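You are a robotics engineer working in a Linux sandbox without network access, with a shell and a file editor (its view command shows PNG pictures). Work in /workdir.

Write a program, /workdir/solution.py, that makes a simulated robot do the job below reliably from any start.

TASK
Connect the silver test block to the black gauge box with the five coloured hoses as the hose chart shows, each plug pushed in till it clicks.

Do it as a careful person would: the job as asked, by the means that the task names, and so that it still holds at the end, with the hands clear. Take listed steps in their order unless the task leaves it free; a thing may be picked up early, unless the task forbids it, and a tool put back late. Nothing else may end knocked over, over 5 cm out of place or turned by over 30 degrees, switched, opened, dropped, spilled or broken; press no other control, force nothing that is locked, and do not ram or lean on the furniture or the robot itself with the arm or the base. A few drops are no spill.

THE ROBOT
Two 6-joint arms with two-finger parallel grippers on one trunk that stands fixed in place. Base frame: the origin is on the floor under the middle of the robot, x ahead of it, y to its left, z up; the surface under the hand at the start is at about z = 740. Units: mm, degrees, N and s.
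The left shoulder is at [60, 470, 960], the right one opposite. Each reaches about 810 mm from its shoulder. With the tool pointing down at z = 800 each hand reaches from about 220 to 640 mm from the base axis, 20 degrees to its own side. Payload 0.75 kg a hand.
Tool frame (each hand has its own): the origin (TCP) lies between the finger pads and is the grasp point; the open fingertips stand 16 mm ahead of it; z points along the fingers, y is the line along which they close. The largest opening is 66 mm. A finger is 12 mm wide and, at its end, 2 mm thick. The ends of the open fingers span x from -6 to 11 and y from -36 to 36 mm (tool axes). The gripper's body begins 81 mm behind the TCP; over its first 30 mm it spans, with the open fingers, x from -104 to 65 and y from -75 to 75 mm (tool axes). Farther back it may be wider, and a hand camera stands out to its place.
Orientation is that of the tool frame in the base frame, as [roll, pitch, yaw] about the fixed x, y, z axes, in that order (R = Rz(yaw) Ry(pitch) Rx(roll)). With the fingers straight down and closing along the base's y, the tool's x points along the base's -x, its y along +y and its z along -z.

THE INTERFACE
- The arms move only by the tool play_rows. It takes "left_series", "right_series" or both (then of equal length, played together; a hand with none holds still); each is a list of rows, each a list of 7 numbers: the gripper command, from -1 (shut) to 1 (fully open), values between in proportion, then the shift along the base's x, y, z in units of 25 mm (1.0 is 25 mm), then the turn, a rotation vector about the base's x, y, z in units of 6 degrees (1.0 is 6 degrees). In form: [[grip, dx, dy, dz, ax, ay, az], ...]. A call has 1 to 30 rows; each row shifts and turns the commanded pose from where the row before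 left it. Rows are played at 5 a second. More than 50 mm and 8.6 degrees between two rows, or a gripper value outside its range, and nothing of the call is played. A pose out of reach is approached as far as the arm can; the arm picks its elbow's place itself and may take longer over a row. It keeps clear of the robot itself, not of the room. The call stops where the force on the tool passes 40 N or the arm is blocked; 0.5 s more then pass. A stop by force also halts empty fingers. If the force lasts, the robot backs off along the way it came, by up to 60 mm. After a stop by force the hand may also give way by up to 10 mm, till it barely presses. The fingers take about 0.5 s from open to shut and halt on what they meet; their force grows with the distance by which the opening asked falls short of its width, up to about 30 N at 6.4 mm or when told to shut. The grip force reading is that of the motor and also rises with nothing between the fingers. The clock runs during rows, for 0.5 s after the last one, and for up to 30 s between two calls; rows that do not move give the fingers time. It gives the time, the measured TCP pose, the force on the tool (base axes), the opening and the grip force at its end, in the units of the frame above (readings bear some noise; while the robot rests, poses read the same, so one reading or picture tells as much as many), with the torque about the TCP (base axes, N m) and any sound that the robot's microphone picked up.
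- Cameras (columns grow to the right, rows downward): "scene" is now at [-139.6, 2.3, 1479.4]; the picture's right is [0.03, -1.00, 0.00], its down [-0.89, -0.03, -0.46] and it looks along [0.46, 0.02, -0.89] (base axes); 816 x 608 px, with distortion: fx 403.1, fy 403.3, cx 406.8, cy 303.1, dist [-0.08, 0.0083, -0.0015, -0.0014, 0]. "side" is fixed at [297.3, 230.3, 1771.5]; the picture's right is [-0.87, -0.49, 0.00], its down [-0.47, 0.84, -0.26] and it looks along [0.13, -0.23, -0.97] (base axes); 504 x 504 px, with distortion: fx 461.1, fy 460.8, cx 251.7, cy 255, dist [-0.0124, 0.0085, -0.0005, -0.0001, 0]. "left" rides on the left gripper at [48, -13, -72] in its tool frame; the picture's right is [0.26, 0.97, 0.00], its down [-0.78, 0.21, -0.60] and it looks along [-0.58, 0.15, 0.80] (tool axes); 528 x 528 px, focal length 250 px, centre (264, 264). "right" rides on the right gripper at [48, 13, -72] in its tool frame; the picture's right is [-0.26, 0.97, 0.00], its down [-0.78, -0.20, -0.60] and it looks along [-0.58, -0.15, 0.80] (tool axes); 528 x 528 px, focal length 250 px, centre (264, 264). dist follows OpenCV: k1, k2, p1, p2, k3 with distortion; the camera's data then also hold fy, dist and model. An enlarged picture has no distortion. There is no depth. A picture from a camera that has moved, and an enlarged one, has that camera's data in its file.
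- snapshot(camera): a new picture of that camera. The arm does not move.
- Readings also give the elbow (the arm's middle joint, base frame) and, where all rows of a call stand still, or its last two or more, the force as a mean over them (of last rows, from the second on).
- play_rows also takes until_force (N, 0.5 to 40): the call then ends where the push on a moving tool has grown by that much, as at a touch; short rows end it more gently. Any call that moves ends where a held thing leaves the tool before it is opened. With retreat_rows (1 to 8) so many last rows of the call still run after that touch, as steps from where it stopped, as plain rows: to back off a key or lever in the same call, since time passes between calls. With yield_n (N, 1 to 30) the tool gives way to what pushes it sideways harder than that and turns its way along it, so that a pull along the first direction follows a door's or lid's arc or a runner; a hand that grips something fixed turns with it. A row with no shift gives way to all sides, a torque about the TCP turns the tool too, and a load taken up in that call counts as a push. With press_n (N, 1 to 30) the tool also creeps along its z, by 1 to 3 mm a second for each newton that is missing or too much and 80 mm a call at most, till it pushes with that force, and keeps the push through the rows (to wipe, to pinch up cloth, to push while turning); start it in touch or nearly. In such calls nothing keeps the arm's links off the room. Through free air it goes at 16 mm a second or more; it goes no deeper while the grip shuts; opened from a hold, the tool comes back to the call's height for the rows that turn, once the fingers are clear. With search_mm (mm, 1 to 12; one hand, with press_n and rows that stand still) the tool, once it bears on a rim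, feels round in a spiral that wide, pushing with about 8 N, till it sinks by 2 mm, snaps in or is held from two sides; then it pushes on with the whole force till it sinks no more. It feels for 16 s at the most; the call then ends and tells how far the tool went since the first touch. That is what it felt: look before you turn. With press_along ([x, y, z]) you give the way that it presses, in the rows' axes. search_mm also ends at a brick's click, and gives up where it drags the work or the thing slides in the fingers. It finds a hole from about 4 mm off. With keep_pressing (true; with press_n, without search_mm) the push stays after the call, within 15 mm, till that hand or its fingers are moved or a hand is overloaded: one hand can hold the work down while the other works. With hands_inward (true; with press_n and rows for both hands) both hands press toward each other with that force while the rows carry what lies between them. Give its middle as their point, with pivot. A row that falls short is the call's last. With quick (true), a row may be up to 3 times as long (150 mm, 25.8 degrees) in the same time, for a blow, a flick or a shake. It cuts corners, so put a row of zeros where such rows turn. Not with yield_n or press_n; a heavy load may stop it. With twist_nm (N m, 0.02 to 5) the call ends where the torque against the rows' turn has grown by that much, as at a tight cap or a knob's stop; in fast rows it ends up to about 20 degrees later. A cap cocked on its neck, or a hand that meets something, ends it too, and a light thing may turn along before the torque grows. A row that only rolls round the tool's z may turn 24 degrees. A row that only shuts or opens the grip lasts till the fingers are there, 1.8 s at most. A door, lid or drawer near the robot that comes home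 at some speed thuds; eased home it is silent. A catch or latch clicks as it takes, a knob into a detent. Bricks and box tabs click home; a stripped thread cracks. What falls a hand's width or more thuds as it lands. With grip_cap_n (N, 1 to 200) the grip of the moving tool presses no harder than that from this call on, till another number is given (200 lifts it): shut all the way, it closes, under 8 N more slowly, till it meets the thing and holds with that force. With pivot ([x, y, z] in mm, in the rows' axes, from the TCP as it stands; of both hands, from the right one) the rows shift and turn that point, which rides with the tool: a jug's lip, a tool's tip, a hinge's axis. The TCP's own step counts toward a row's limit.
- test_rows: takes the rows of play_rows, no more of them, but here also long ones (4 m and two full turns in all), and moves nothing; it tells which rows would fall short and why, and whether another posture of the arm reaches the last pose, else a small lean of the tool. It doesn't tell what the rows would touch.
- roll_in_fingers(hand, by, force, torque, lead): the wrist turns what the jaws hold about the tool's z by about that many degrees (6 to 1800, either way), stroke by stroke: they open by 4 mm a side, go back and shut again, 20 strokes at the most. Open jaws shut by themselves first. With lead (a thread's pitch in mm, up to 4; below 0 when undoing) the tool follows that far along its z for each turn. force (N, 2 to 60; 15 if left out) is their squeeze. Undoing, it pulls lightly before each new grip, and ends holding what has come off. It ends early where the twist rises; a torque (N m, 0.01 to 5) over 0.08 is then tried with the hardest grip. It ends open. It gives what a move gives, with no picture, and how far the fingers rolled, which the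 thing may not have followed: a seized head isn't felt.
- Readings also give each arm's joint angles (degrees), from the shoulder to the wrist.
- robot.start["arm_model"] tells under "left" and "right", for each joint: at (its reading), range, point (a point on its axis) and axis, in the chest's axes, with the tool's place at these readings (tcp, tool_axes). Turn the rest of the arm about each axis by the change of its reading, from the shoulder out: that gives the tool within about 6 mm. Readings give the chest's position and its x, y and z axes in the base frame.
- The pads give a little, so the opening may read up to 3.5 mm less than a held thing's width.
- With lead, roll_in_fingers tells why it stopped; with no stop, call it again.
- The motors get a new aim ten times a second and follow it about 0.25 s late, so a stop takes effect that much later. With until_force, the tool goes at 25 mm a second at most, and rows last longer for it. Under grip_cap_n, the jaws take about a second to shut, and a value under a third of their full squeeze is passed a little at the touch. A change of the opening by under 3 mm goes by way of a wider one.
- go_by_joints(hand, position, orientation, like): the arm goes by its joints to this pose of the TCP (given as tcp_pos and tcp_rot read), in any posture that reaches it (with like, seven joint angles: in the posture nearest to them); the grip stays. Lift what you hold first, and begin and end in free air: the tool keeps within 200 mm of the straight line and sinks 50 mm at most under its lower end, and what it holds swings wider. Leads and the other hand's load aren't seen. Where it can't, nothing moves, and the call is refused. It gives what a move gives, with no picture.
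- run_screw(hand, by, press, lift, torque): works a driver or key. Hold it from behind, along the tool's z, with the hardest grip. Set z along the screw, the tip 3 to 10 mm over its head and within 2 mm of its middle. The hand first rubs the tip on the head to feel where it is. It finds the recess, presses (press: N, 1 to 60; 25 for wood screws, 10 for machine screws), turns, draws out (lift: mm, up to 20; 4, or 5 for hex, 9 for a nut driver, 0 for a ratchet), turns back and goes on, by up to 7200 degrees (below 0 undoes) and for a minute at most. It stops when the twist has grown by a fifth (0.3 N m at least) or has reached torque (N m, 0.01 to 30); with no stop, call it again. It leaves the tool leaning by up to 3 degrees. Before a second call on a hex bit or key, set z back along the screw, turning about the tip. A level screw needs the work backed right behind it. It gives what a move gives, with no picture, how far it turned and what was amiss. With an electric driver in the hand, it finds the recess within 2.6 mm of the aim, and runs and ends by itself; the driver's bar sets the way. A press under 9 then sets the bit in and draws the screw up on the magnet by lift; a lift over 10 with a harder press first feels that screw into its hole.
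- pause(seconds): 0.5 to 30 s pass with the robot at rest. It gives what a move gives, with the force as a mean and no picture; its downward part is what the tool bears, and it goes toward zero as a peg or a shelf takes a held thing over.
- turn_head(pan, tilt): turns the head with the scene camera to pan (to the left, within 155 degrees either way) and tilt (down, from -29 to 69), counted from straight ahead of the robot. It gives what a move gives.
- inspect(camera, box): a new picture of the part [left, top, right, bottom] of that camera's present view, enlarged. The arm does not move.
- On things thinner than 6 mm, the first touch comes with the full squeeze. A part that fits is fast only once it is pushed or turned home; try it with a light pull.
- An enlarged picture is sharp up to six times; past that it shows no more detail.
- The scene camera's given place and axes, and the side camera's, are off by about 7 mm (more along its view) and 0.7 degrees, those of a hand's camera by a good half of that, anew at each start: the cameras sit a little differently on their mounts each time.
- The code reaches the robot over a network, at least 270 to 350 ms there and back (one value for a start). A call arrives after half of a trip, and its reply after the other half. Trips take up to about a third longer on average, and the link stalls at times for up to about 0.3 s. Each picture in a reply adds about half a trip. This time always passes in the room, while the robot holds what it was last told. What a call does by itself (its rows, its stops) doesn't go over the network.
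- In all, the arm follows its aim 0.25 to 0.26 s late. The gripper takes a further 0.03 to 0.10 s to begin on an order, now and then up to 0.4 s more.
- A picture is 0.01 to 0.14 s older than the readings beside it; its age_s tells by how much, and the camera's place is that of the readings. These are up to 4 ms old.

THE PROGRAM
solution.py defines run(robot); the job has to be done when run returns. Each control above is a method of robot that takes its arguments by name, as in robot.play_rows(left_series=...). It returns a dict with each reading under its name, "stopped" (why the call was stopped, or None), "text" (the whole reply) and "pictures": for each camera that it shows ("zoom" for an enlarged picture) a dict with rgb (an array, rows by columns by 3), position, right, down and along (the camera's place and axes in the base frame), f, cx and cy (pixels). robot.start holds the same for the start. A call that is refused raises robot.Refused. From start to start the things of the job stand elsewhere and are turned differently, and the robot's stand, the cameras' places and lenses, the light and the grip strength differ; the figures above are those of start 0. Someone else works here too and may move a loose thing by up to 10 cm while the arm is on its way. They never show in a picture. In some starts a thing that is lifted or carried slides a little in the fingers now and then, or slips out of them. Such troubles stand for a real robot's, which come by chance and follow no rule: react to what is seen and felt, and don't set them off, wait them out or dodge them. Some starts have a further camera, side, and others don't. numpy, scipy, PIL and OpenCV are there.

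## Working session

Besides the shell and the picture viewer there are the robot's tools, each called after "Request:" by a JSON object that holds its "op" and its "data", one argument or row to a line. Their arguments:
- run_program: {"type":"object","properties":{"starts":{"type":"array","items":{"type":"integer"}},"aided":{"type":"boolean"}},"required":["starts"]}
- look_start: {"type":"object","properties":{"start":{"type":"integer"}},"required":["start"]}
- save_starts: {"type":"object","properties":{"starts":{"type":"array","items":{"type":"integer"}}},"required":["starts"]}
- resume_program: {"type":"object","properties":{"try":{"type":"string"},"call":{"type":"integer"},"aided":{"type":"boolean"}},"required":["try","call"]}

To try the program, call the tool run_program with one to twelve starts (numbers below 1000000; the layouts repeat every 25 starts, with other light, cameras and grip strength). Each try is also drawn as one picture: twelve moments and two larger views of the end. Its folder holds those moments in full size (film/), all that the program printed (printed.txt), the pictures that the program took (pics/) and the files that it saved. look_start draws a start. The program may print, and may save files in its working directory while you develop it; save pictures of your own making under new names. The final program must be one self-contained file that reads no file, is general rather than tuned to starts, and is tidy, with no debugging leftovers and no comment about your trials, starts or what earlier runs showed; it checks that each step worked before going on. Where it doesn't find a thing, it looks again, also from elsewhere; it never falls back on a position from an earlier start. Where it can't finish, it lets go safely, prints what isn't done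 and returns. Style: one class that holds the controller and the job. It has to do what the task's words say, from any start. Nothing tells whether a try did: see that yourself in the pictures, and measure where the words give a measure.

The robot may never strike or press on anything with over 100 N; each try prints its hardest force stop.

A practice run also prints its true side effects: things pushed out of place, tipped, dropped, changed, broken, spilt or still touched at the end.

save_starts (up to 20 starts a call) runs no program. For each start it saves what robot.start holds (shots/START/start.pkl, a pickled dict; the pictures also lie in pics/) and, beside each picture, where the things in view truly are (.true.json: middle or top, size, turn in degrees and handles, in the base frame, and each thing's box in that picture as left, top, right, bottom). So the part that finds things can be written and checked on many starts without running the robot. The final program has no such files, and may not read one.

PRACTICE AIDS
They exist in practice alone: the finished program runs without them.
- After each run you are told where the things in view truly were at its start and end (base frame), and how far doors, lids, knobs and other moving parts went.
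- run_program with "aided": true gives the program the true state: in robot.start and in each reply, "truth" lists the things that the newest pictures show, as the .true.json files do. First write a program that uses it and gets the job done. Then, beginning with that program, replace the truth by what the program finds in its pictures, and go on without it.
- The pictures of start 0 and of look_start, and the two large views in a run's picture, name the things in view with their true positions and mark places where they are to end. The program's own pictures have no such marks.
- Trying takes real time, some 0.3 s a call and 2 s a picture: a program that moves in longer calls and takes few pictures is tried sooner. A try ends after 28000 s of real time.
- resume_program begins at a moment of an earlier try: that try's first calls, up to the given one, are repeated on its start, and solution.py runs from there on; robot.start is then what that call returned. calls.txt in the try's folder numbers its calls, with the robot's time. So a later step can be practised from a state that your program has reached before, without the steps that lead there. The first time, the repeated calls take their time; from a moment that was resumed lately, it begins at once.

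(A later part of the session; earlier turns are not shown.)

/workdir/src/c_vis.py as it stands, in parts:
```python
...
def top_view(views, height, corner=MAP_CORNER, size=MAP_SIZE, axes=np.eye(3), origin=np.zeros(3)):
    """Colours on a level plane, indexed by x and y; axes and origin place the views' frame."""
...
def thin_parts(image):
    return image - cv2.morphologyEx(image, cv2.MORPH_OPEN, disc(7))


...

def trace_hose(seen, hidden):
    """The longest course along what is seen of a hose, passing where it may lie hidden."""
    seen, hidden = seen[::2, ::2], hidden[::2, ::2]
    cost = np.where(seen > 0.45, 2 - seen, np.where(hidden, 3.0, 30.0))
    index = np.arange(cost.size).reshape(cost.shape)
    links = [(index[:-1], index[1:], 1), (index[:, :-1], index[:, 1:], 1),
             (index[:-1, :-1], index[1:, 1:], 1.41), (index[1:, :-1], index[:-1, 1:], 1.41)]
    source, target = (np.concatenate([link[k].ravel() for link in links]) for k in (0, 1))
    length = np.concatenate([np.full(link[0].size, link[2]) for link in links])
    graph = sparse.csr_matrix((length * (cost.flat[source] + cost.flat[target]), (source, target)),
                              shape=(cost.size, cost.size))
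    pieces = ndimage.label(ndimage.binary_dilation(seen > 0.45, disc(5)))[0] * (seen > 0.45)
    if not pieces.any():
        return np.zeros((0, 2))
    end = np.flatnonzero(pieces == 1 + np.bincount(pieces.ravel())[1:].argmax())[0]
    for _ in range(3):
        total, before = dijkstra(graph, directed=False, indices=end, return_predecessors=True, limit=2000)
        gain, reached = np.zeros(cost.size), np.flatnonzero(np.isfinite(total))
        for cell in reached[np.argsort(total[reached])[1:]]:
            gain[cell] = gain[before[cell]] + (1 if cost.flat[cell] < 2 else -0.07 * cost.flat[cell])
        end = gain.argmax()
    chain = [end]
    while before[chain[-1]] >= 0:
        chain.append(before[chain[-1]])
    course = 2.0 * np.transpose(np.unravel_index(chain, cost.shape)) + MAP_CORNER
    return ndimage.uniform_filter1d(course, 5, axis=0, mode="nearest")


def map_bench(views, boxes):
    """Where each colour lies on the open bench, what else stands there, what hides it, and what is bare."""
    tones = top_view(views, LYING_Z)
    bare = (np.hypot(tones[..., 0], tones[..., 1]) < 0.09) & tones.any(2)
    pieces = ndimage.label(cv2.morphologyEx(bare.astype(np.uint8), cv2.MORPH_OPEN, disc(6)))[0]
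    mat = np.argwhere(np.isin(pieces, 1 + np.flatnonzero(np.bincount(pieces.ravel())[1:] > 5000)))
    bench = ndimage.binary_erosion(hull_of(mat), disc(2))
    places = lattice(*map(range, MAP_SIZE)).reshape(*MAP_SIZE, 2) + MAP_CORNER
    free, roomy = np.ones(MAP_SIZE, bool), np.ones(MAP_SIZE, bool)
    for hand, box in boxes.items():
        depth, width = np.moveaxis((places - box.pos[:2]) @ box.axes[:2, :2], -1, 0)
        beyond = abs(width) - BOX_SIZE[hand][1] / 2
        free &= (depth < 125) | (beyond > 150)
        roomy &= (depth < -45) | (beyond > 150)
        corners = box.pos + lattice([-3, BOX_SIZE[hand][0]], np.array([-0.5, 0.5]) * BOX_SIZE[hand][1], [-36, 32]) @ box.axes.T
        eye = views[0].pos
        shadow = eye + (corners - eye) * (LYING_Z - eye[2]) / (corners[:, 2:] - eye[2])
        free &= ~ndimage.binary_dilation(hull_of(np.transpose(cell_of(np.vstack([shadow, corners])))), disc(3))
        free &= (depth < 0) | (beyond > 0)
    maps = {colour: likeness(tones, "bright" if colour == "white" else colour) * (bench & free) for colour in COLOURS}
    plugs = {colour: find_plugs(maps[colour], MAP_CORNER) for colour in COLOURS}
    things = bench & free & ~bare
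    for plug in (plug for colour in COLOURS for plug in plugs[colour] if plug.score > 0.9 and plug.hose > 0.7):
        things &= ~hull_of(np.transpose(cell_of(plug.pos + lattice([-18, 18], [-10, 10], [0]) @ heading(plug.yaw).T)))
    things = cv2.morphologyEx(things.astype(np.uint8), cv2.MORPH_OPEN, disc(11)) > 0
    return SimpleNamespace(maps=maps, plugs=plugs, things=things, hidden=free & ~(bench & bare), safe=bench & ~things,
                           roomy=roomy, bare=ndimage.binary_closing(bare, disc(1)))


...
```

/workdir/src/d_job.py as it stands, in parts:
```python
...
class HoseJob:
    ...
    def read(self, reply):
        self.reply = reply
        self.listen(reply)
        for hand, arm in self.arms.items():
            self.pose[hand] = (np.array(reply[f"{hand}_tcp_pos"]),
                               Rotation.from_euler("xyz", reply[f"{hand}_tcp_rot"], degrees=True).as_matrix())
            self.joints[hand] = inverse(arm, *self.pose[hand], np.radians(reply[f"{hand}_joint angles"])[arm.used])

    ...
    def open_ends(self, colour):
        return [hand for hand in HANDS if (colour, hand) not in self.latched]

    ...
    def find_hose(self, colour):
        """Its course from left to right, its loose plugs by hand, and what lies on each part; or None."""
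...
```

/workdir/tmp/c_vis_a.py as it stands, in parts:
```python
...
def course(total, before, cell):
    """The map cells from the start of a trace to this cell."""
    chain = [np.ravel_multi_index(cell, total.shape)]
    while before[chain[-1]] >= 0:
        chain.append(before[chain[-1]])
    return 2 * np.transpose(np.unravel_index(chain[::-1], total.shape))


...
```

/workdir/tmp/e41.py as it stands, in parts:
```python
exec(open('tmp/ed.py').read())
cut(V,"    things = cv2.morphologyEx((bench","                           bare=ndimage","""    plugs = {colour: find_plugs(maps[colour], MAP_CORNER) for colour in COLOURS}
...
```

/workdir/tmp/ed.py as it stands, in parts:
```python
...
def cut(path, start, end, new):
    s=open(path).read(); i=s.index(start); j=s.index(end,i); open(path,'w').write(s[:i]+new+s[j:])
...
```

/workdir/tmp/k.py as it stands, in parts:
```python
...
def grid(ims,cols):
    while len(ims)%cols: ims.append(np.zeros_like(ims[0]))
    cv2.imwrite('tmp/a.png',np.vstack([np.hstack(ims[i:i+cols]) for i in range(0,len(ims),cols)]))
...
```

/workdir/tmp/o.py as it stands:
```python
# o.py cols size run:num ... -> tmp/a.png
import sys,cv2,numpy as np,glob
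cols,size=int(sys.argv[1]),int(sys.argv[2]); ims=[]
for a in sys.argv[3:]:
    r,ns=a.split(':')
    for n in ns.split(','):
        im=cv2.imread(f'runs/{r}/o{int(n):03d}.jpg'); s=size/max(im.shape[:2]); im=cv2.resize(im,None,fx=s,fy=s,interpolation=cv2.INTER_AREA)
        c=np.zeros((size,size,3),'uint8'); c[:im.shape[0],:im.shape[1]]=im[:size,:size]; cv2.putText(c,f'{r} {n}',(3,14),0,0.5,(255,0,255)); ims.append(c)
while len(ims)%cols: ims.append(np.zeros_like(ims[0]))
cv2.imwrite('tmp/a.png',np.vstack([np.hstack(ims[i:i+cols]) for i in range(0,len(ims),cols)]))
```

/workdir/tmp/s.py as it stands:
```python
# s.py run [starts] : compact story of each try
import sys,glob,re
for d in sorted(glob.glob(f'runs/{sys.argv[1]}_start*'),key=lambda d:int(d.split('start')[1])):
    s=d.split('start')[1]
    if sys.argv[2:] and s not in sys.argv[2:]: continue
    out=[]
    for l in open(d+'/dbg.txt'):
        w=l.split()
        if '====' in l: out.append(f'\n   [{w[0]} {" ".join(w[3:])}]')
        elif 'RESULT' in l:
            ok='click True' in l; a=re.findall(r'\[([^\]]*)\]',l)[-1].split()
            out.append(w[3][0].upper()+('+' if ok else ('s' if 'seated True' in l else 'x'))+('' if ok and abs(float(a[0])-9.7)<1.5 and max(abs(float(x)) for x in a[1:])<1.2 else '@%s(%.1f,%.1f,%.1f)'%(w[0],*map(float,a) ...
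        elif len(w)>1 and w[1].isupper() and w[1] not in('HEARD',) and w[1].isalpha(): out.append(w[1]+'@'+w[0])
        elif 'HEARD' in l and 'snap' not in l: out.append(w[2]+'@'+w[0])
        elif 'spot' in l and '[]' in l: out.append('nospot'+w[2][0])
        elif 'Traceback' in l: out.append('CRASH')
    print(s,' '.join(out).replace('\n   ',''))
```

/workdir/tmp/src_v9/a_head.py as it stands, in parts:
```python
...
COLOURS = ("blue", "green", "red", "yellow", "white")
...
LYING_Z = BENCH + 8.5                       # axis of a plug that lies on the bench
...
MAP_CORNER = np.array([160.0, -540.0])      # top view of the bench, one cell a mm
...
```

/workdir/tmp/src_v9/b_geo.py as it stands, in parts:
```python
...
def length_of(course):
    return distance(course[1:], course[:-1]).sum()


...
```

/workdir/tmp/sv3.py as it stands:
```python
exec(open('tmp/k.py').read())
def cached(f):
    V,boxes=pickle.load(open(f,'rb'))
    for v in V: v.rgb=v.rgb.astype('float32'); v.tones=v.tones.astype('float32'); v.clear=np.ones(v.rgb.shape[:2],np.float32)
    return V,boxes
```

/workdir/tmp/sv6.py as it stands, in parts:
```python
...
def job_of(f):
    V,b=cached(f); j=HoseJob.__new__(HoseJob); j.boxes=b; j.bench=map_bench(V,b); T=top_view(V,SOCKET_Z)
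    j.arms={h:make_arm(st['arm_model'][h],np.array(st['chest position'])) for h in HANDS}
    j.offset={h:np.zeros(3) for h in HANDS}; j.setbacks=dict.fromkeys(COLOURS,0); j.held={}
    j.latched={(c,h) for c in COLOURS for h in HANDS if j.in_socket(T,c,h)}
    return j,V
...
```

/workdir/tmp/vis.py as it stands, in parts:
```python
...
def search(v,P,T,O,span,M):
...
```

View /workdir/tmp/a.png

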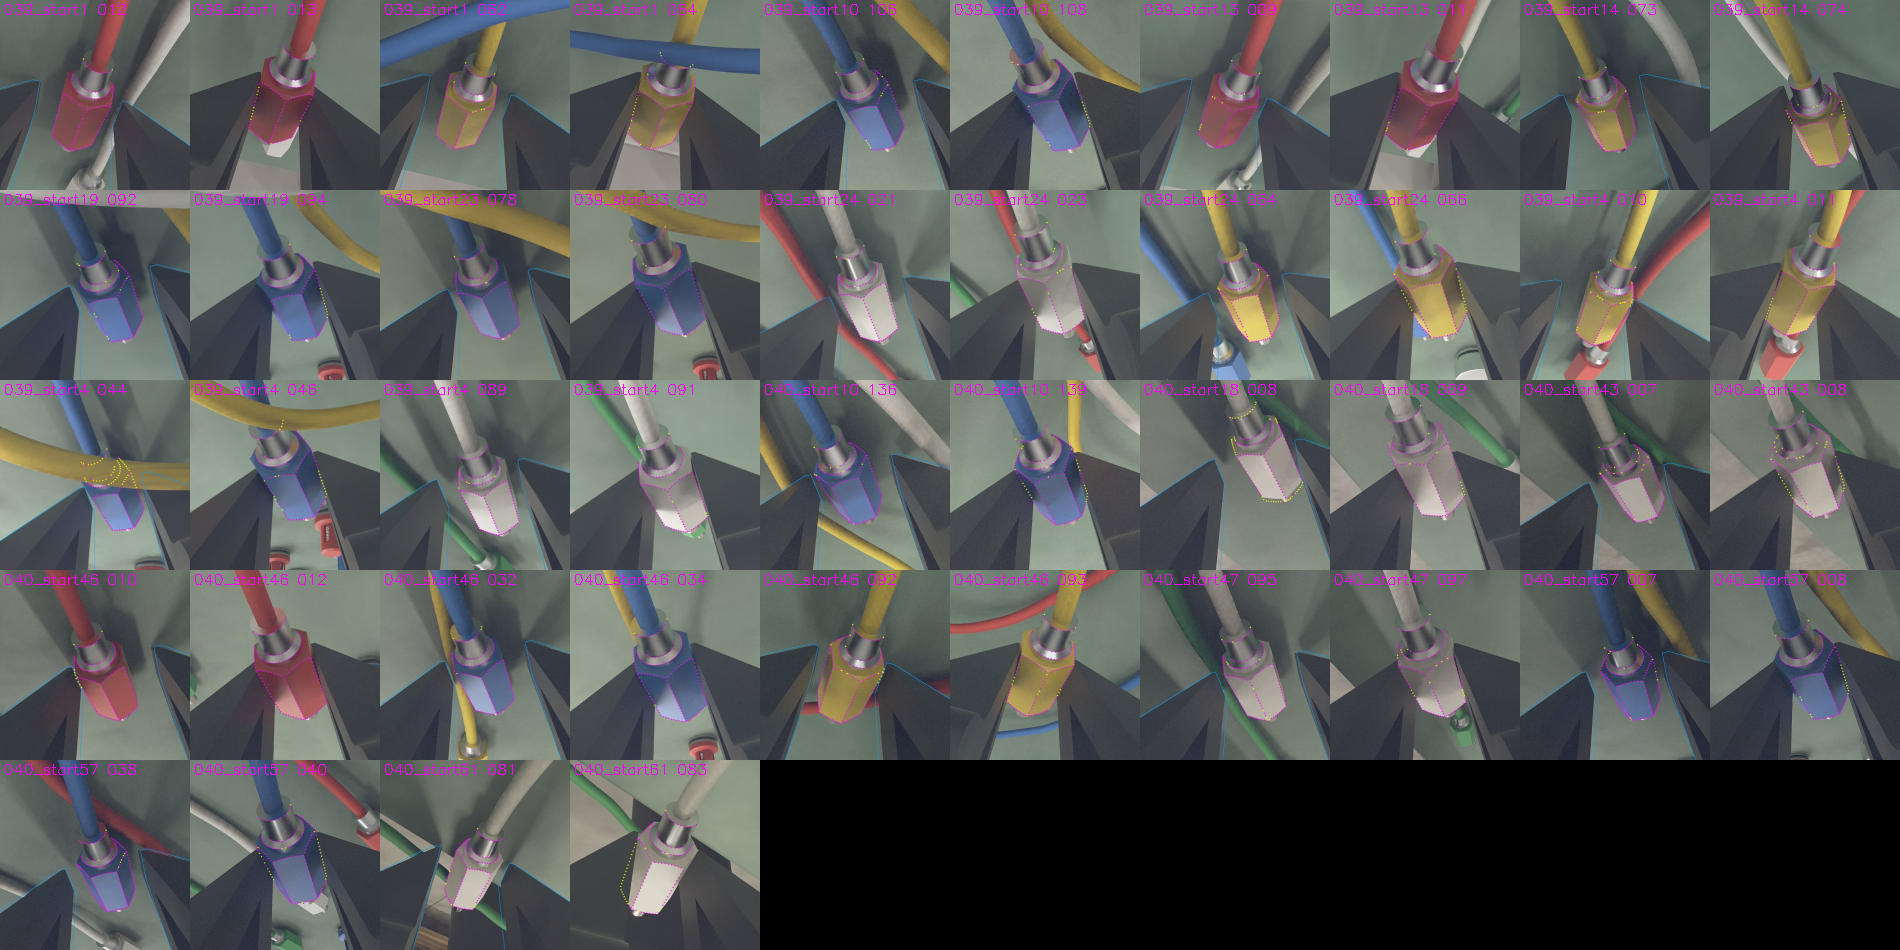

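```bash
cd /workdir && cat > tmp/t1.py <<'E'
exec(open('tmp/sv6.py').read().split("if __name")[0])
ims=[]
for f,c in [a.split(':') for a in sys.argv[1:]]:
    j,V=job_of(f'tmp/sc/{f}.pkl'); m=j.bench.maps[c]; h=j.find_hose(c)
    im=np.dstack([m*255,thin_parts(m)*255,j.bench.hidden*120]).astype('uint8').copy()
    if h:
        for p in h.course[::3]: cv2.circle(im,(int(p[1]-MAP_CORNER[1]),int(p[0]-MAP_CORNER[0])),1,(255,0,0),-1)
    print(f,c,h and length_of(h.course),[(p.pos[:2],p.yaw,round(p.score,2)) for p in j.bench.plugs[c][:4]])
    T=top_view(V,LYING_Z); print(np.percentile(T[m>0.3],[5,50,95],axis=0).T)
    ims.append(np.ascontiguousarray(im[::-1,::-1,::-1][130:,130:]))
grid(ims,2)
E
python3 tmp/t1.py 040_start46_0241:yellow 040_start46_0303:yellow 040_start46_0416:yellow 040_start41_0537:blue
```

```text
040_start46_0241 yellow 295.9588667743785 [(array([441.,  13.]), 60.0, np.float32(1.39)), (array([ 441., -105.]), 80.0, np.float32(1.09)), (array([376., -84.]), 45.0, np.float32(0.85)), (array([ 351., -112.]), 50.0, np.float32(0.83))]
[[ 0.18  0.26  0.3 ]
 [-1.01 -0.78 -0.47]
 [-0.49  0.21  0.4 ]]
040_start46_0303 yellow 378.1677179984956 [(array([511., -83.]), -20.0, np.float32(1.35)), (array([ 446., -127.]), 0.0, np.float32(1.14)), (array([242., -14.]), 170.0, np.float32(0.85)), (array([240., -64.]), 140.0, np.float32(0.83))]
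[[ 0.2   0.26  0.3 ]
 [-1.04 -0.79 -0.48]
 [-0.3   0.22  0.4 ]]
040_start46_0416 yellow 424.31067187970314 [(array([ 461., -154.]), 30.0, np.float32(1.37)), (array([529., -76.]), 0.0, np.float32(1.33)), (array([ 237., -110.]), 110.0, np.float32(0.83)), (array([426., -79.]), -180.0, np.float32(0.81))]
[[ 0.19  0.27  0.32]
 [-1.04 -0.8  -0.47]
 [-0.41  0.18  0.4 ]]
040_start41_0537 blue 575.0246772367075 [(array([372., 327.]), 90.0, np.float32(1.36)), (array([ 349., -209.]), -100.0, np.float32(1.27)), (array([ 299., -330.]), -40.0, np.float32(0.99)), (array([ 297., -443.]), -45.0, np.float32(0.96))]
[[-0.36 -0.25 -0.11]
 [ 0.4   0.62  0.69]
 [-0.72 -0.22  0.  ]]
```

View /workdir/tmp/a.png

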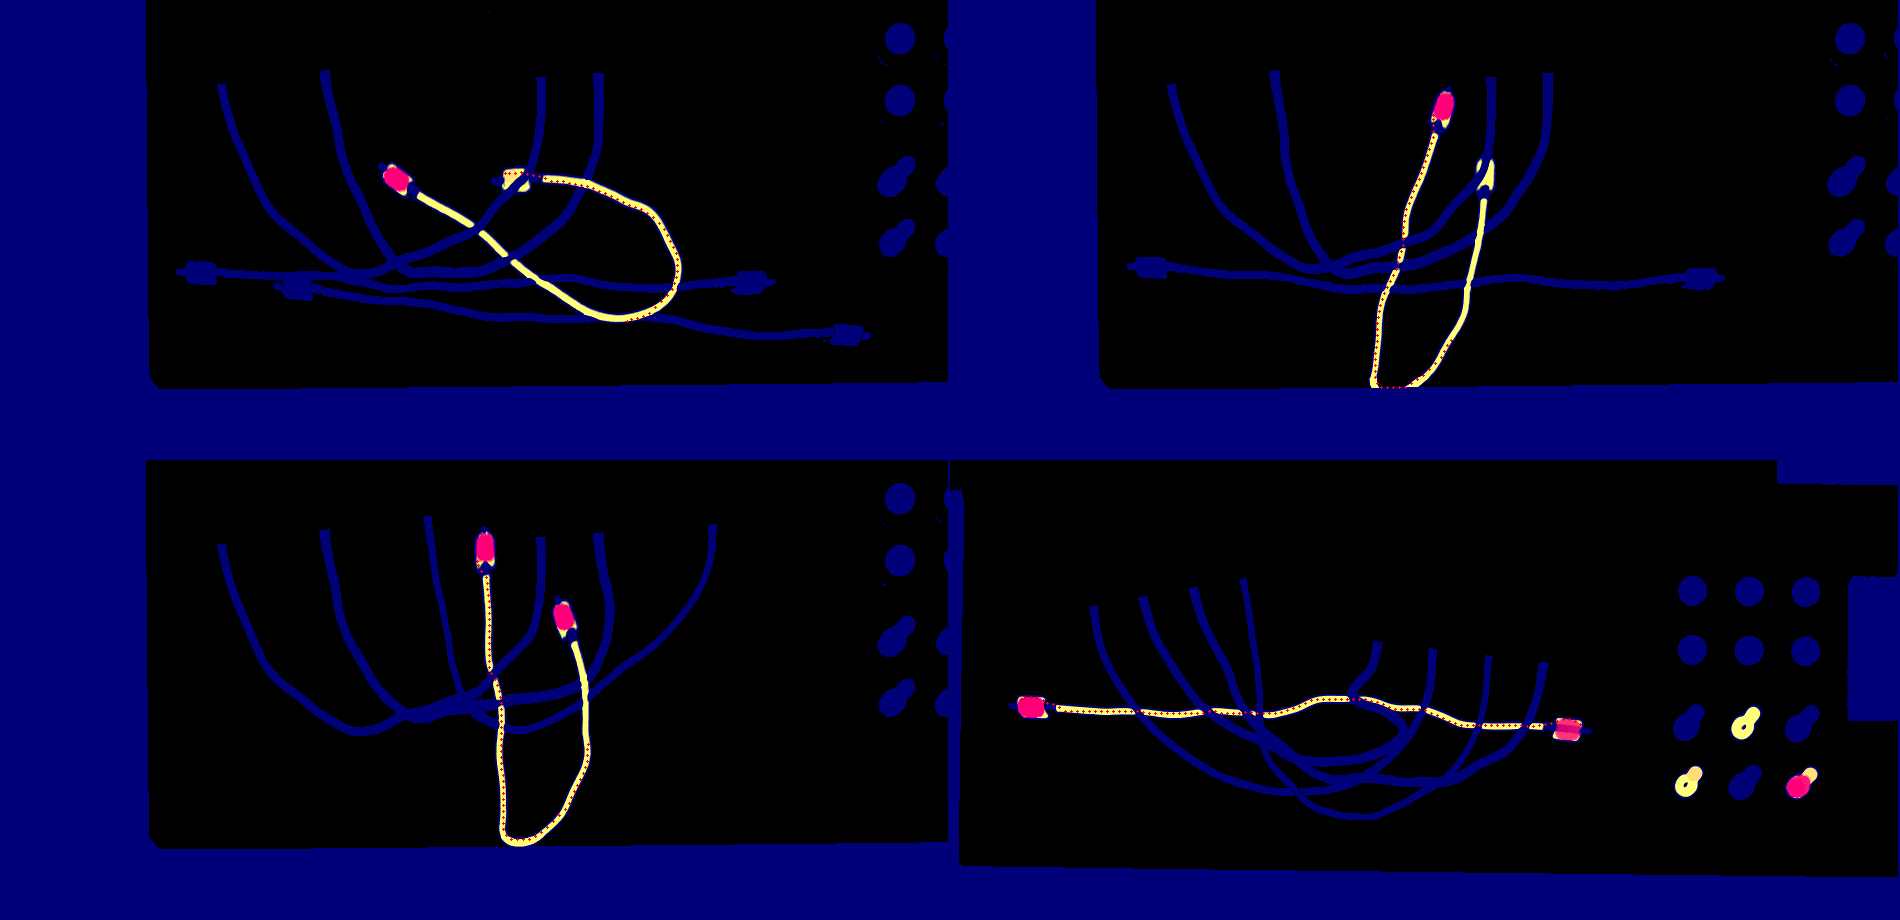

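```bash
cd /workdir && cat > tmp/e1.py <<'E'
exec(open('tmp/ed.py').read())
cut(V,'def trace_hose(seen, hidden):','def map_bench(','''def trace_hose(likely, hidden):
    """The longest course along what is seen of a hose, passing by the shortest gaps where it may lie hidden."""
    seen, hidden = likely[::2, ::2] > 0.45, hidden[::2, ::2]
    gap = ndimage.distance_transform_edt(~seen)
    cost = np.where(seen, 2 - likely[::2, ::2], np.where(hidden, np.minimum(3 + gap ** 2 / 2, 25), 80))
    worth = np.where(seen, 1, np.where(hidden, -0.2, -2)).ravel()
    index = np.arange(cost.size).reshape(cost.shape)
    links = [(index[:-1], index[1:], 1), (index[:, :-1], index[:, 1:], 1),
             (index[:-1, :-1], index[1:, 1:], 1.41), (index[1:, :-1], index[:-1, 1:], 1.41)]
    source, target = (np.concatenate([link[k].ravel() for link in links]) for k in (0, 1))
    length = np.concatenate([np.full(link[0].size, link[2]) for link in links])
    graph = sparse.csr_matrix((length * (cost.flat[source] + cost.flat[target]), (source, target)),
                              shape=(cost.size, cost.size))
    pieces = ndimage.label(gap < 6)[0] * seen
    if not seen.any():
        return np.zeros((0, 2))
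    end = np.flatnonzero(pieces == 1 + np.bincount(pieces.ravel())[1:].argmax())[0]
    for _ in range(3):
        total, before = dijkstra(graph, directed=False, indices=end, return_predecessors=True, limit=9000)
        gain, reached = np.zeros(cost.size), np.flatnonzero(np.isfinite(total))
        for cell in reached[np.argsort(total[reached])[1:]]:
            gain[cell] = gain[before[cell]] + worth[cell]
        end = gain.argmax()
    chain = [end]
    while before[chain[-1]] >= 0:
        chain.append(before[chain[-1]])
    course = 2.0 * np.transpose(np.unravel_index(chain, cost.shape)) + MAP_CORNER
    return ndimage.uniform_filter1d(course, 5, axis=0, mode="nearest")


''')
E
python3 tmp/e1.py; cat > tmp/t2.py <<'E'
exec(open('tmp/sv6.py').read().split("if __name")[0])
new=trace_hose
s=open('tmp/src_v9/c_vis.py').read(); exec(s[s.index('def trace_hose'):s.index('def map_bench')]); old=trace_hose
t0=t1=0;n=0
for f in sorted(glob.glob('tmp/sc/0[34]*'))[int(sys.argv[1])::2]:
    j,V=job_of(f)
    for c in COLOURS:
        if j.open_ends(c):
            m=thin_parts(j.bench.maps[c]); a=time.time(); A=old(m,j.bench.hidden); b=time.time(); B=new(m,j.bench.hidden); t0+=b-a; t1+=time.time()-b; n+=1
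            la,lb=(length_of(x) if len(x)>1 else 0 for x in (A,B))
            if abs(la-lb)>20 or not 430<lb<610: print(f[7:-4],c,len(j.open_ends(c)),round(la),round(lb),flush=True)
print(n,t0/n,t1/n)
E
ls tmp/sc/0[34]* | wc -l; (python3 tmp/t2.py 0 > tmp/o0.txt & python3 tmp/t2.py 1 > tmp/o1.txt; wait); sort tmp/o0.txt tmp/o1.txt
```

```text
134
033_start19_0011 green 2 62 62
033_start19_0011 yellow 2 203 203
033_start19_0063 green 2 66 66
033_start19_0063 yellow 2 69 305
033_start4_0010 red 2 552 580
033_start4_0010 yellow 2 215 216
033_start4_0089 green 2 563 595
033_start4_0089 white 1 640 639
033_start4_0089 yellow 2 290 290
033_start8_0010 green 2 570 591
033_start8_0010 yellow 2 165 165
033_start8_0115 green 2 573 594
039_start10_0010 white 2 362 594
039_start10_0122 white 2 362 594
039_start10_0229 white 2 359 361
039_start10_0464 white 2 564 596
039_start13_0011 green 2 568 595
039_start13_0342 blue 2 551 583
039_start14_0011 green 2 602 612
039_start14_0577 red 2 551 573
039_start18_0272 white 2 491 518
039_start18_0376 white 2 509 540
039_start18_0839 white 2 415 416
039_start19_0011 green 2 62 62
039_start19_0011 yellow 2 203 203
039_start19_0110 green 2 62 62
039_start19_0231 green 2 62 62
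039_start19_0344 green 2 62 62
039_start19_0458 green 2 64 64
039_start19_0584 green 2 64 64
039_start1_0174 green 2 535 560
039_start1_0281 green 2 560 597
039_start1_0399 green 2 560 598
039_start23_0462 white 2 562 595
039_start24_0058 blue 2 535 560
039_start24_0058 white 2 591 565
039_start24_0172 blue 2 537 560
039_start24_0276 blue 2 535 560
039_start2_0011 green 2 541 583
039_start2_0124 green 2 541 583
039_start3_0011 white 2 522 549
039_start3_0067 white 2 545 576
039_start3_0174 yellow 2 549 584
039_start4_0011 yellow 2 216 216
039_start6_0011 green 2 559 582
039_start6_0163 green 2 582 608
039_start6_0163 red 2 560 580
039_start6_0410 green 2 584 608
040_start41_0010 green 2 551 587
040_start41_0537 blue 2 30 575
040_start46_0011 white 2 588 646
040_start46_0241 white 2 581 607
040_start46_0241 yellow 2 296 592
040_start46_0303 green 2 0 0
040_start46_0303 white 2 583 607
040_start46_0303 yellow 2 378 561
040_start46_0416 green 2 0 0
040_start46_0416 yellow 2 424 545
040_start46_0468 green 2 0 0
040_start46_0468 yellow 2 442 570
040_start46_0518 green 2 0 0
040_start46_0518 yellow 2 437 574
040_start46_0643 green 2 0 0
040_start59_0011 white 2 565 596
040_start59_0164 white 2 533 572
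040_start59_0164 yellow 2 544 574
040_start59_0252 yellow 2 542 571
040_start59_0293 yellow 2 541 572
040_start59_0334 green 2 162 198
040_start59_0334 yellow 2 542 563
040_start59_0398 white 1 522 552
040_start59_0635 blue 2 585 611
040_start59_0635 yellow 2 551 572
040_start59_0686 yellow 2 552 572
208 0.3306418118568567 0.18561768875672266
210 0.3146161090760004 0.17796084313165575
```

```bash
cd /workdir && python3 tmp/t1.py 040_start46_0011:white 039_start10_0229:white 039_start18_0839:white 040_start59_0334:green | grep -v '^ \[\|^\[\['| cut -c1-200
```

```text
040_start46_0011 white 646.0047419118797 [(array([348., 210.]), 90.0, np.float32(1.4)), (array([ 338., -343.]), -90.0, np.float32(1.37)), (array([ 518., -490.]), 170.0, np.float32(0.75)), (array([ 578
039_start10_0229 white 361.35883241144666 [(array([ 264., -247.]), -105.0, np.float32(1.27)), (array([233., 294.]), 75.0, np.float32(0.93)), (array([ 454., -495.]), -160.0, np.float32(0.78)), (array([
039_start18_0839 white 415.5567357495805 [(array([ 347., -299.]), 170.0, np.float32(1.06)), (array([ 385., -329.]), -75.0, np.float32(0.96)), (array([ 384., -314.]), -70.0, np.float32(0.96)), (array([
040_start59_0334 green 197.52655581612726 [(array([233., 282.]), 90.0, np.float32(1.35)), (array([ 238., -263.]), -80.0, np.float32(1.34)), (array([225., 139.]), -105.0, np.float32(0.79)), (array([232
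```

View /workdir/tmp/a.png

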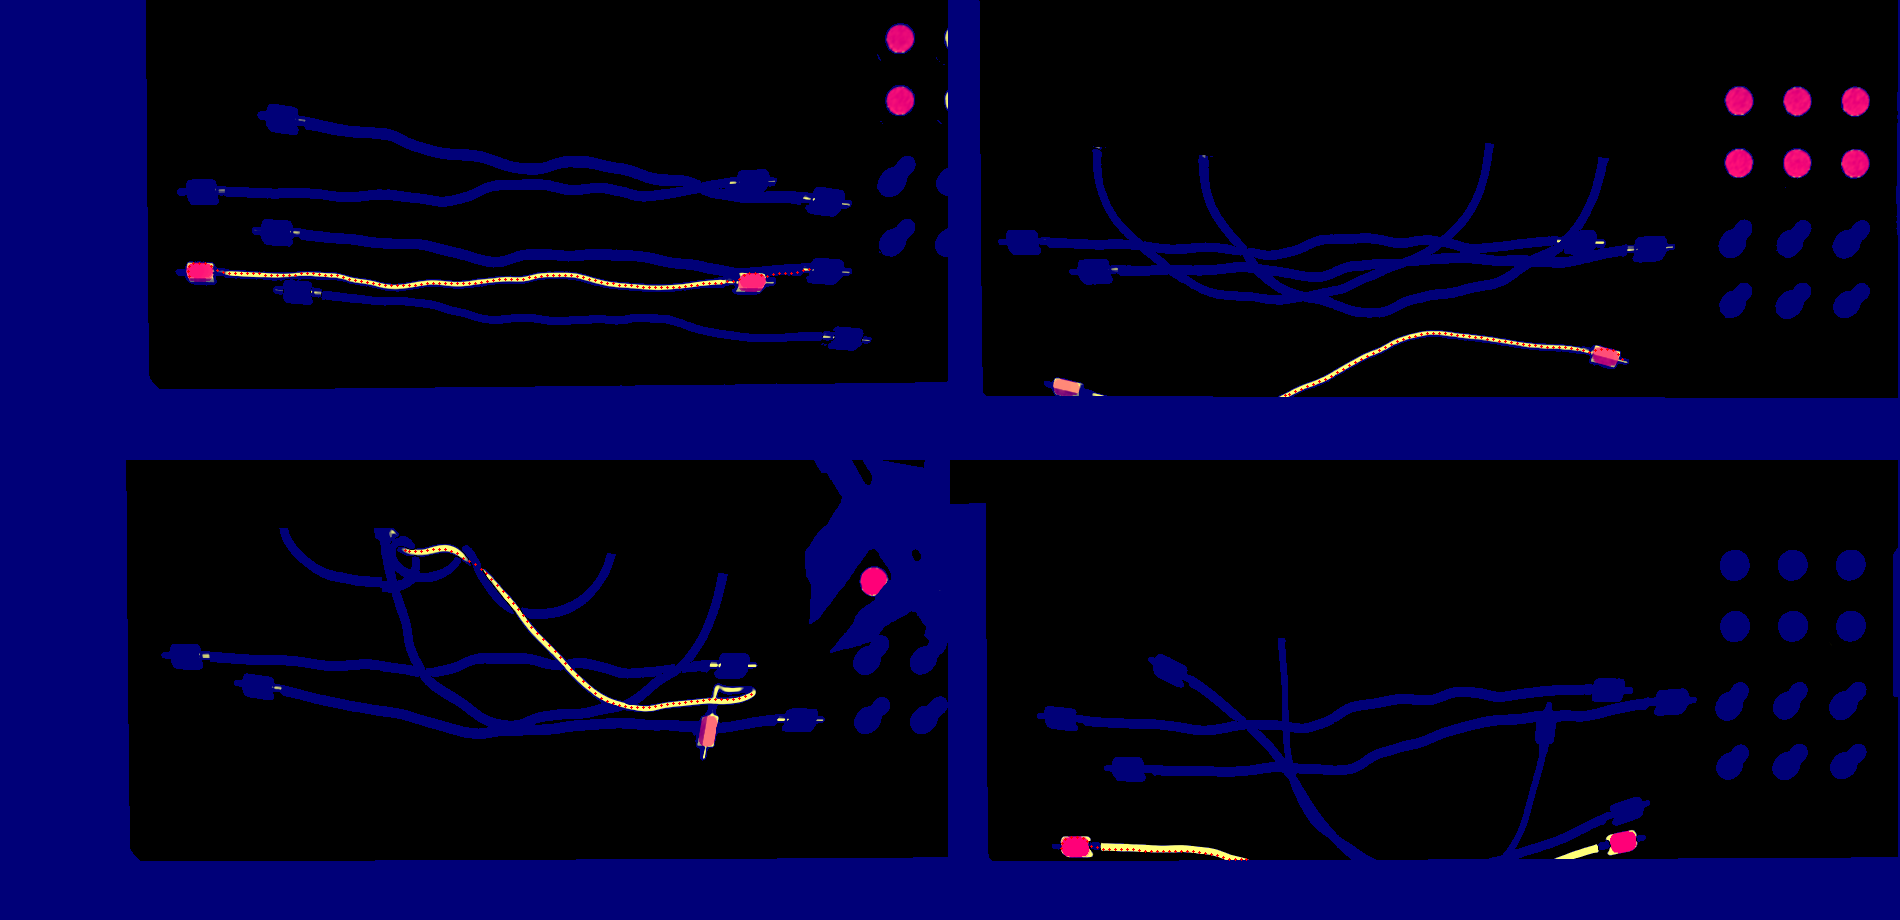

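```bash
cd /workdir && python3 tmp/s.py 040 10 18 40 43 45 47 55 57 61 | sed 's/@[0-9.]*([-0-9.,]*)//g'; python3 tmp/sv.py 3 640 040_start10:10,130,240,360,420,470,520,600,650
```

```text
10 PEEK@24.7 [24.7 yellow] L+ R+ PEEK@139.2 [139.2 green] R+ L+ PEEK@253.7 [253.7 red] L+ R+ [362.4 blue] CROWDED@372.6 MISSED@399.9 [408.5 white] R+ L+ [518.9 blue] CROWDED@529.1 MISSED@556.5 [564.9 blue] FETCH@564.9 LAY@593.0 [604.9 blue] CROWDED@615.1 MISSED@634.3 [643.7 blue] CROWDED@653.7 L+ BADHOLD@732.7 NOSOCKET@732.7 LAY@736.1 [749.6 blue] R+
18 CROWDED@28.4 UNTWIST@56.0 LAY@56.0 UNTWIST@91.5 LAY@91.5 [103.3 yellow] L+ R+ [210.3 white] L+ R+ [325.0 green] L+ R+ [436.5 red] L+ R+ [549.4 blue] L+ R+
40 [19.2 red] R+ L+ [124.2 white] L+ R+ [232.0 blue] L+ R+ [342.2 yellow] L+ R+ [454.1 green] SHORT@491.0 MISSED@502.2 [509.6 green] L+ R+
43 CROWDED@27.7 UNTWIST@52.1 LAY@52.1 UNTWIST@89.8 LAY@89.8 MISSED@119.8 MISSED@144.6 MISSED@169.6 [178.2 yellow] L+ R+ [284.9 red] L+ R+ [398.3 blue] R+ L+ [507.9 green] L+ R+ [617.5 white] FETCH@617.5 LAY@643.9 [655.9 white] L+ R+
45 [19.9 yellow] L+ R+ [123.5 red] R+ L+ [225.7 blue] R+ L+ [335.0 green] L+ R+ [440.2 white] L+ R+
47 UNTWIST@39.4 LAY@39.4 UNTWIST@74.6 LAY@74.6 [87.1 red] L+ R+ UNTWIST@215.8 LAY@215.8 [227.7 blue] R+ L+ [339.7 yellow] R+ L+ [448.0 white] CROWDED@458.0 L+ R+ [564.9 green] MISSED@606.1 [613.6 green] L+ Rx R+
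55 [19.9 yellow] R+ L+ [130.3 blue] R+ L+ [238.6 red] thud@269.9 STOPPED@275.1 R+ [320.8 red] L+ [387.7 white] L+ R+ [501.5 green] R+ L+
57 CROWDED@27.5 UNTWIST@52.2 LAY@52.2 UNTWIST@87.3 LAY@87.3 UNTWIST@123.9 LAY@123.9 MISSED@162.5 UNTWIST@192.4 LAY@192.4 [208.8 blue] CROWDED@220.5 R+ L+ [334.5 yellow] R+ L+ [448.6 red] R+ L+ [562.4 white] R+ L+ [675.0 green] L+ R+
61 UNTWIST@43.7 LAY@43.7 [58.3 yellow] L+ R+ [167.6 blue] R+ L+ [277.0 red] L+ R+ [401.0 white] CROWDED@424.4 L+ R+ [543.2 green] R+ L+
```

View /workdir/tmp/a.png

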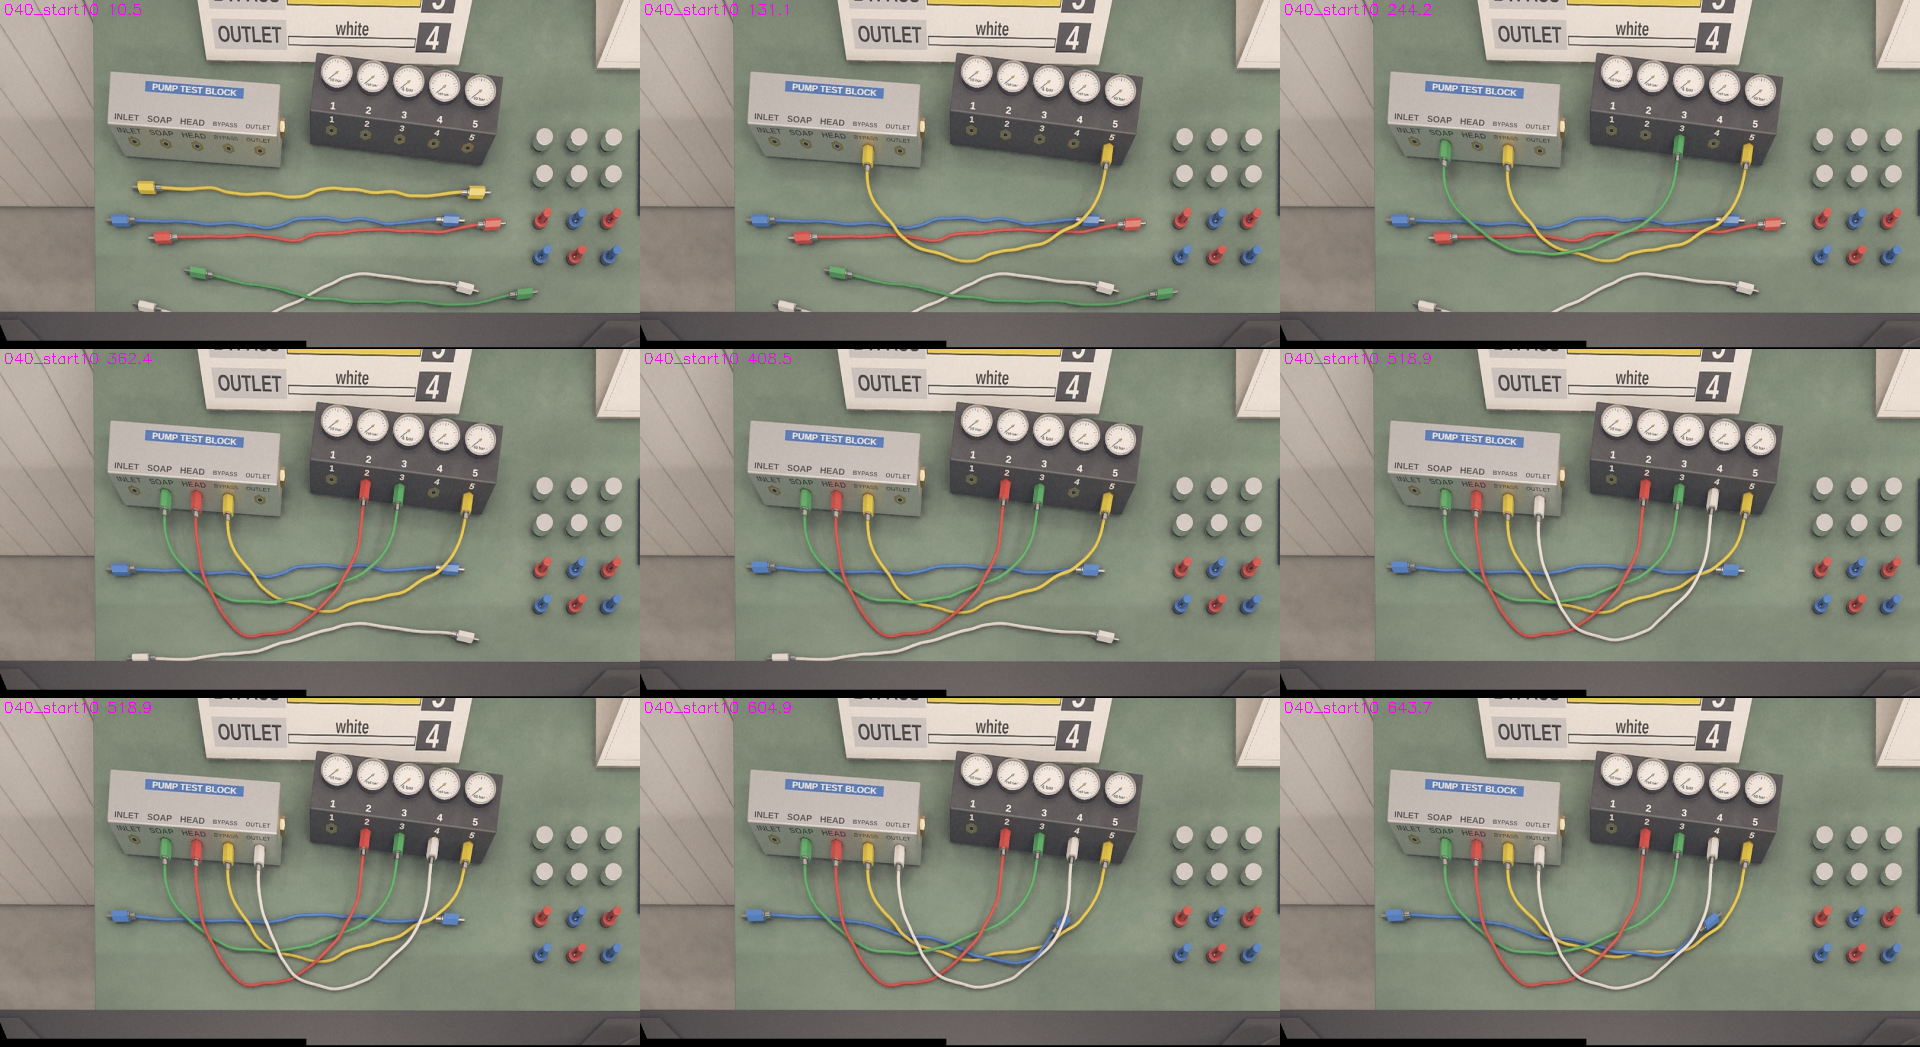

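```bash
cd /workdir && cat > tmp/ms.py <<'E'
import glob,sys,re
out=[]
for d in sorted(glob.glob(f'runs/{sys.argv[1]}_start*')):
    L=open(d+'/dbg.txt').read().split('\n')
    if d.endswith('040_start59'): continue
    for i,l in enumerate(L):
        if 'MISSED' in l:
            h=l.split("'")[1]; got=[]
            for k in range(i-1,0,-1):
                if '====' in L[k] or 'MISSED' in L[k] or len(got)>=int(sys.argv[2]): break
                if re.search(f'(lying|held|spot|EMPTY|move) {h}|test_rows|SHORT|STOPPED',L[k]): got.append((re.sub(' +',' ',L[k])[:150],L[k+1].split('o')[-1] if '->' in L[k+1] else ''))
            print(d[5:],l)
            for g in got[::-1]: print('    ',*g)
            n=[g[1] for g in got if g[1]]
            if n: out.append(f'{d[5:]}:{n[0]}')
open('tmp/cr.txt','w').write(' '.join(out))
E
python3 tmp/ms.py 040 4; python3 tmp/o.py 4 400 $(cat tmp/cr.txt)
```

```text
040_start10 399.9 MISSED ['right']
     395.9 move right [ 376.32 -222.5 760.77] err [ 4.48 -6.7 0.93] [-1.02 -0.33 -0.46] 
     395.9 lying right [ 377.12 -225.94 750.35] [ 0.91 0.31 -0.04] yaw -91.13 rel [ 8.19 -5.29 8.81] 22.81 q 0.79 084
     399.9 move right [ 377.2 -222.18 760.74] err [ 3.9 -5.82 1.16] [-0.82 -0.34 -0.9 ] 
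     399.9 lying right [ 377.01 -226.09 750.46] [-0.11 -0.15 0.11] yaw -91.21 rel [ 7.46 -5.2 9.15] 22.65 q 0.78 085
040_start10 556.5 MISSED ['right']
     553.5 move right [ 376.95 -221.21 761.11] err [ 2.95 -8.49 1.29] [-1.21 -0.18 -1.3 ] 
     553.5 lying right [ 377.36 -225.36 750.65] [ 0.36 -0.03 -0.21] yaw -89.25 rel [10.06 -3.92 7.94] 24.89 q 0.75 117
     556.5 move right [ 377.31 -221.22 760.89] err [ 3.29 -7.08 1.31] [-0.94 -0.18 -0.76] 
     556.5 lying right [ 377.36 -225.28 750.85] [-0. 0.08 0.2 ] yaw -89.34 rel [ 8.96 -4.38 8.33] 24.75 q 0.76 118
040_start10 634.3 MISSED ['right']
     622.6 move right [ 380.31 -183.02 783.18] err [-1.01 0.22 -0.28] [ 0.04 0.06 -0.01] 
     622.6 lying right [ 368.95 -175.61 751.01] [-2.29 0.77 -1.53] yaw -36.42 rel [25.61 -1.09 23.62] 24.33 q 0.51 124
     634.3 move right [ 366.09 -173.5 761.46] err [ 5.11 -3.8 0.64] [-0.3 -0.56 -0.24] 
     634.3 lying right [ 374.79 -181.02 750.27] [ 5.85 -5.4 -0.73] yaw -29.88 rel [ 0.55 -1.31 13. ] 23.93 q 0.25 126
040_start40 502.2 MISSED ['left', 'right']
     491.0 lying left [226.11 200.05 747.52] [-0.06 -0.04 0.02] yaw 91.19 rel [ 1.73 2.93 16.12] 21.07 q 0.67 101
     497.9 move left [245.14 181.4 808.65] err [-1.34 -1.3 1.75] [-0.41 -0.27 -0.2 ] 
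     497.9 held left [ 1.67 0.57 15.56] pitch 21.38 yaw 0.10 q 0.69 gap 15.40 102
     502.2 move left [244.93 191.39 768.35] err [-0.73 3.51 -1.65] [ 0.31 0.18 -0.03] 
040_start41 270.6 MISSED ['right']
     255.5 lying right [ 320.33 -219.69 751.89] [-0.88 0.27 -0.32] yaw -87.47 rel [ 3.13 0.86 11.2 ] 22.38 q 0.78 054
     266.1 move right [ 320.01 -204.01 807.24] err [-0.41 0.71 -1.04] [ 0.01 -0.18 0.08] 
     266.1 held right [ 1.9 -1.15 11.78] pitch 8.38 yaw 1.01 q 0.63 gap 13.80 057
     270.6 move right [ 320.46 -214. 767.28] err [ 0.34 -0.7 0.82] [ 0.11 -0.37 -0.15] 
040_start43 119.8 MISSED ['left']
     116.7 move left [258.39 108.61 783.77] err [-1.19 -1.21 -1.57] [-0.42 -0.05 0.13] 
     116.7 lying left [252.7 118.97 751.86] [ 0.33 -2. -0.46] yaw 97.79 rel [ 1.41 -1.01 32.71] 21.90 q 0.54 016
     119.8 move left [253.2 115.32 762.28] err [-0.3 2.68 -0.48] [0.15 0.02 0.01] 
     119.8 lying left [247.12 121.92 747.51] [-5.58 2.96 -4.36] yaw 97.25 rel [ 1.36 5. 15.02] 17.27 q 0.18 017
040_start43 144.6 MISSED ['left']
     141.4 move left [254.09 108.01 782.66] err [ 0.51 0.69 -1.86] [0.05 0.1 0.21] 
     141.4 lying left [253.05 118.95 751.74] [ 0.78 -1.99 -0.59] yaw 98.02 rel [ 2.69 -0.1 30.7 ] 21.98 q 0.66 020
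     144.6 move left [253.57 115.24 762.13] err [-0.37 0.56 -0.03] [ 0.08 -0.08 -0.16] 
     144.6 lying left [248. 112.63 748.78] [-5.05 -6.33 -2.96] yaw 88.18 rel [ 7.39 5.71 10.58] 17.88 q 0.16 021
040_start43 169.6 MISSED ['left']
     166.3 move left [254.32 107.48 782.53] err [-0.22 3.02 -0.23] [-0.03 0.09 0.17] 
     166.3 lying left [252.9 118.99 751.62] [ 0.43 -1.51 -0.62] yaw 98.02 rel [ 4.97 -0.16 31.45] 22.06 q 0.63 024
     169.6 move left [253.43 115.28 762.01] err [ 0.47 -0.68 0.89] [-0.13 -0.11 0.04] 
     169.6 lying left [248.24 111.19 748.96] [-4.66 -7.81 -2.67] yaw 100.64 rel [ 7.9 5.79 11.14] 29.78 q 0.22 025
040_start46 509.2 MISSED ['left']
     497.2 lying left [444.83 43.04 749.35] [-0.15 -0.22 -0.16] yaw 68.90 rel [ 1.06 2.73 15.66] 23.56 q 0.81 080
     505.1 move left [412.02 35.88 812. ] err [ 0.48 2.72 -2.8 ] [0.92 0.33 0.39] 
     505.1 held left [ 2.01 0.54 17.13] pitch 17.86 yaw 0.45 q 0.68 gap 13.70 082
     509.2 move left [415.61 45.17 771.13] err [-0.51 -1.47 3.67] [-0.58 -0.23 0.08] 
040_start47 606.1 MISSED ['right', 'left']
     595.5 lying right [ 238.4 -392.33 751.48] [ 0.54 0.08 -0.2 ] yaw -89.96 rel [ 2.88 2.65 13.3 ] 22.16 q 0.75 118
     602.1 move right [ 264.95 -373.19 809.06] err [2.15 1.79 1.54] [ 0.33 -0.24 -0.18] 
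     602.1 held right [ 2.97 -0.65 15.34] pitch 22.23 yaw -0.58 q 0.75 gap 14.00 119
     606.1 move right [ 264.95 -383.19 769.42] err [-1.35 -2.21 -2.12] [-0.32 0.15 0.42] 
040_start57 162.5 MISSED ['right']
     153.3 lying right [ 416.46 -307.7 746.67] [-2.85 -0.62 0.24] yaw -98.87 rel [ 2.28 1.24 15.55] 22.78 q 0.72 022
     160.0 move right [ 470.15 -300.78 791.2 ] err [ 1.15 0.58 -3.4 ] [-0.03 0.47 0.04] 
     160.0 held right [ 2.63 -0.57 16.22] pitch 22.52 yaw -0.89 q 0.67 gap 13.90 023
     162.5 move right [ 469.19 -306.95 766.09] err [-1.59 -1.05 1.21] [ 0.01 -0.19 0.16] 
```

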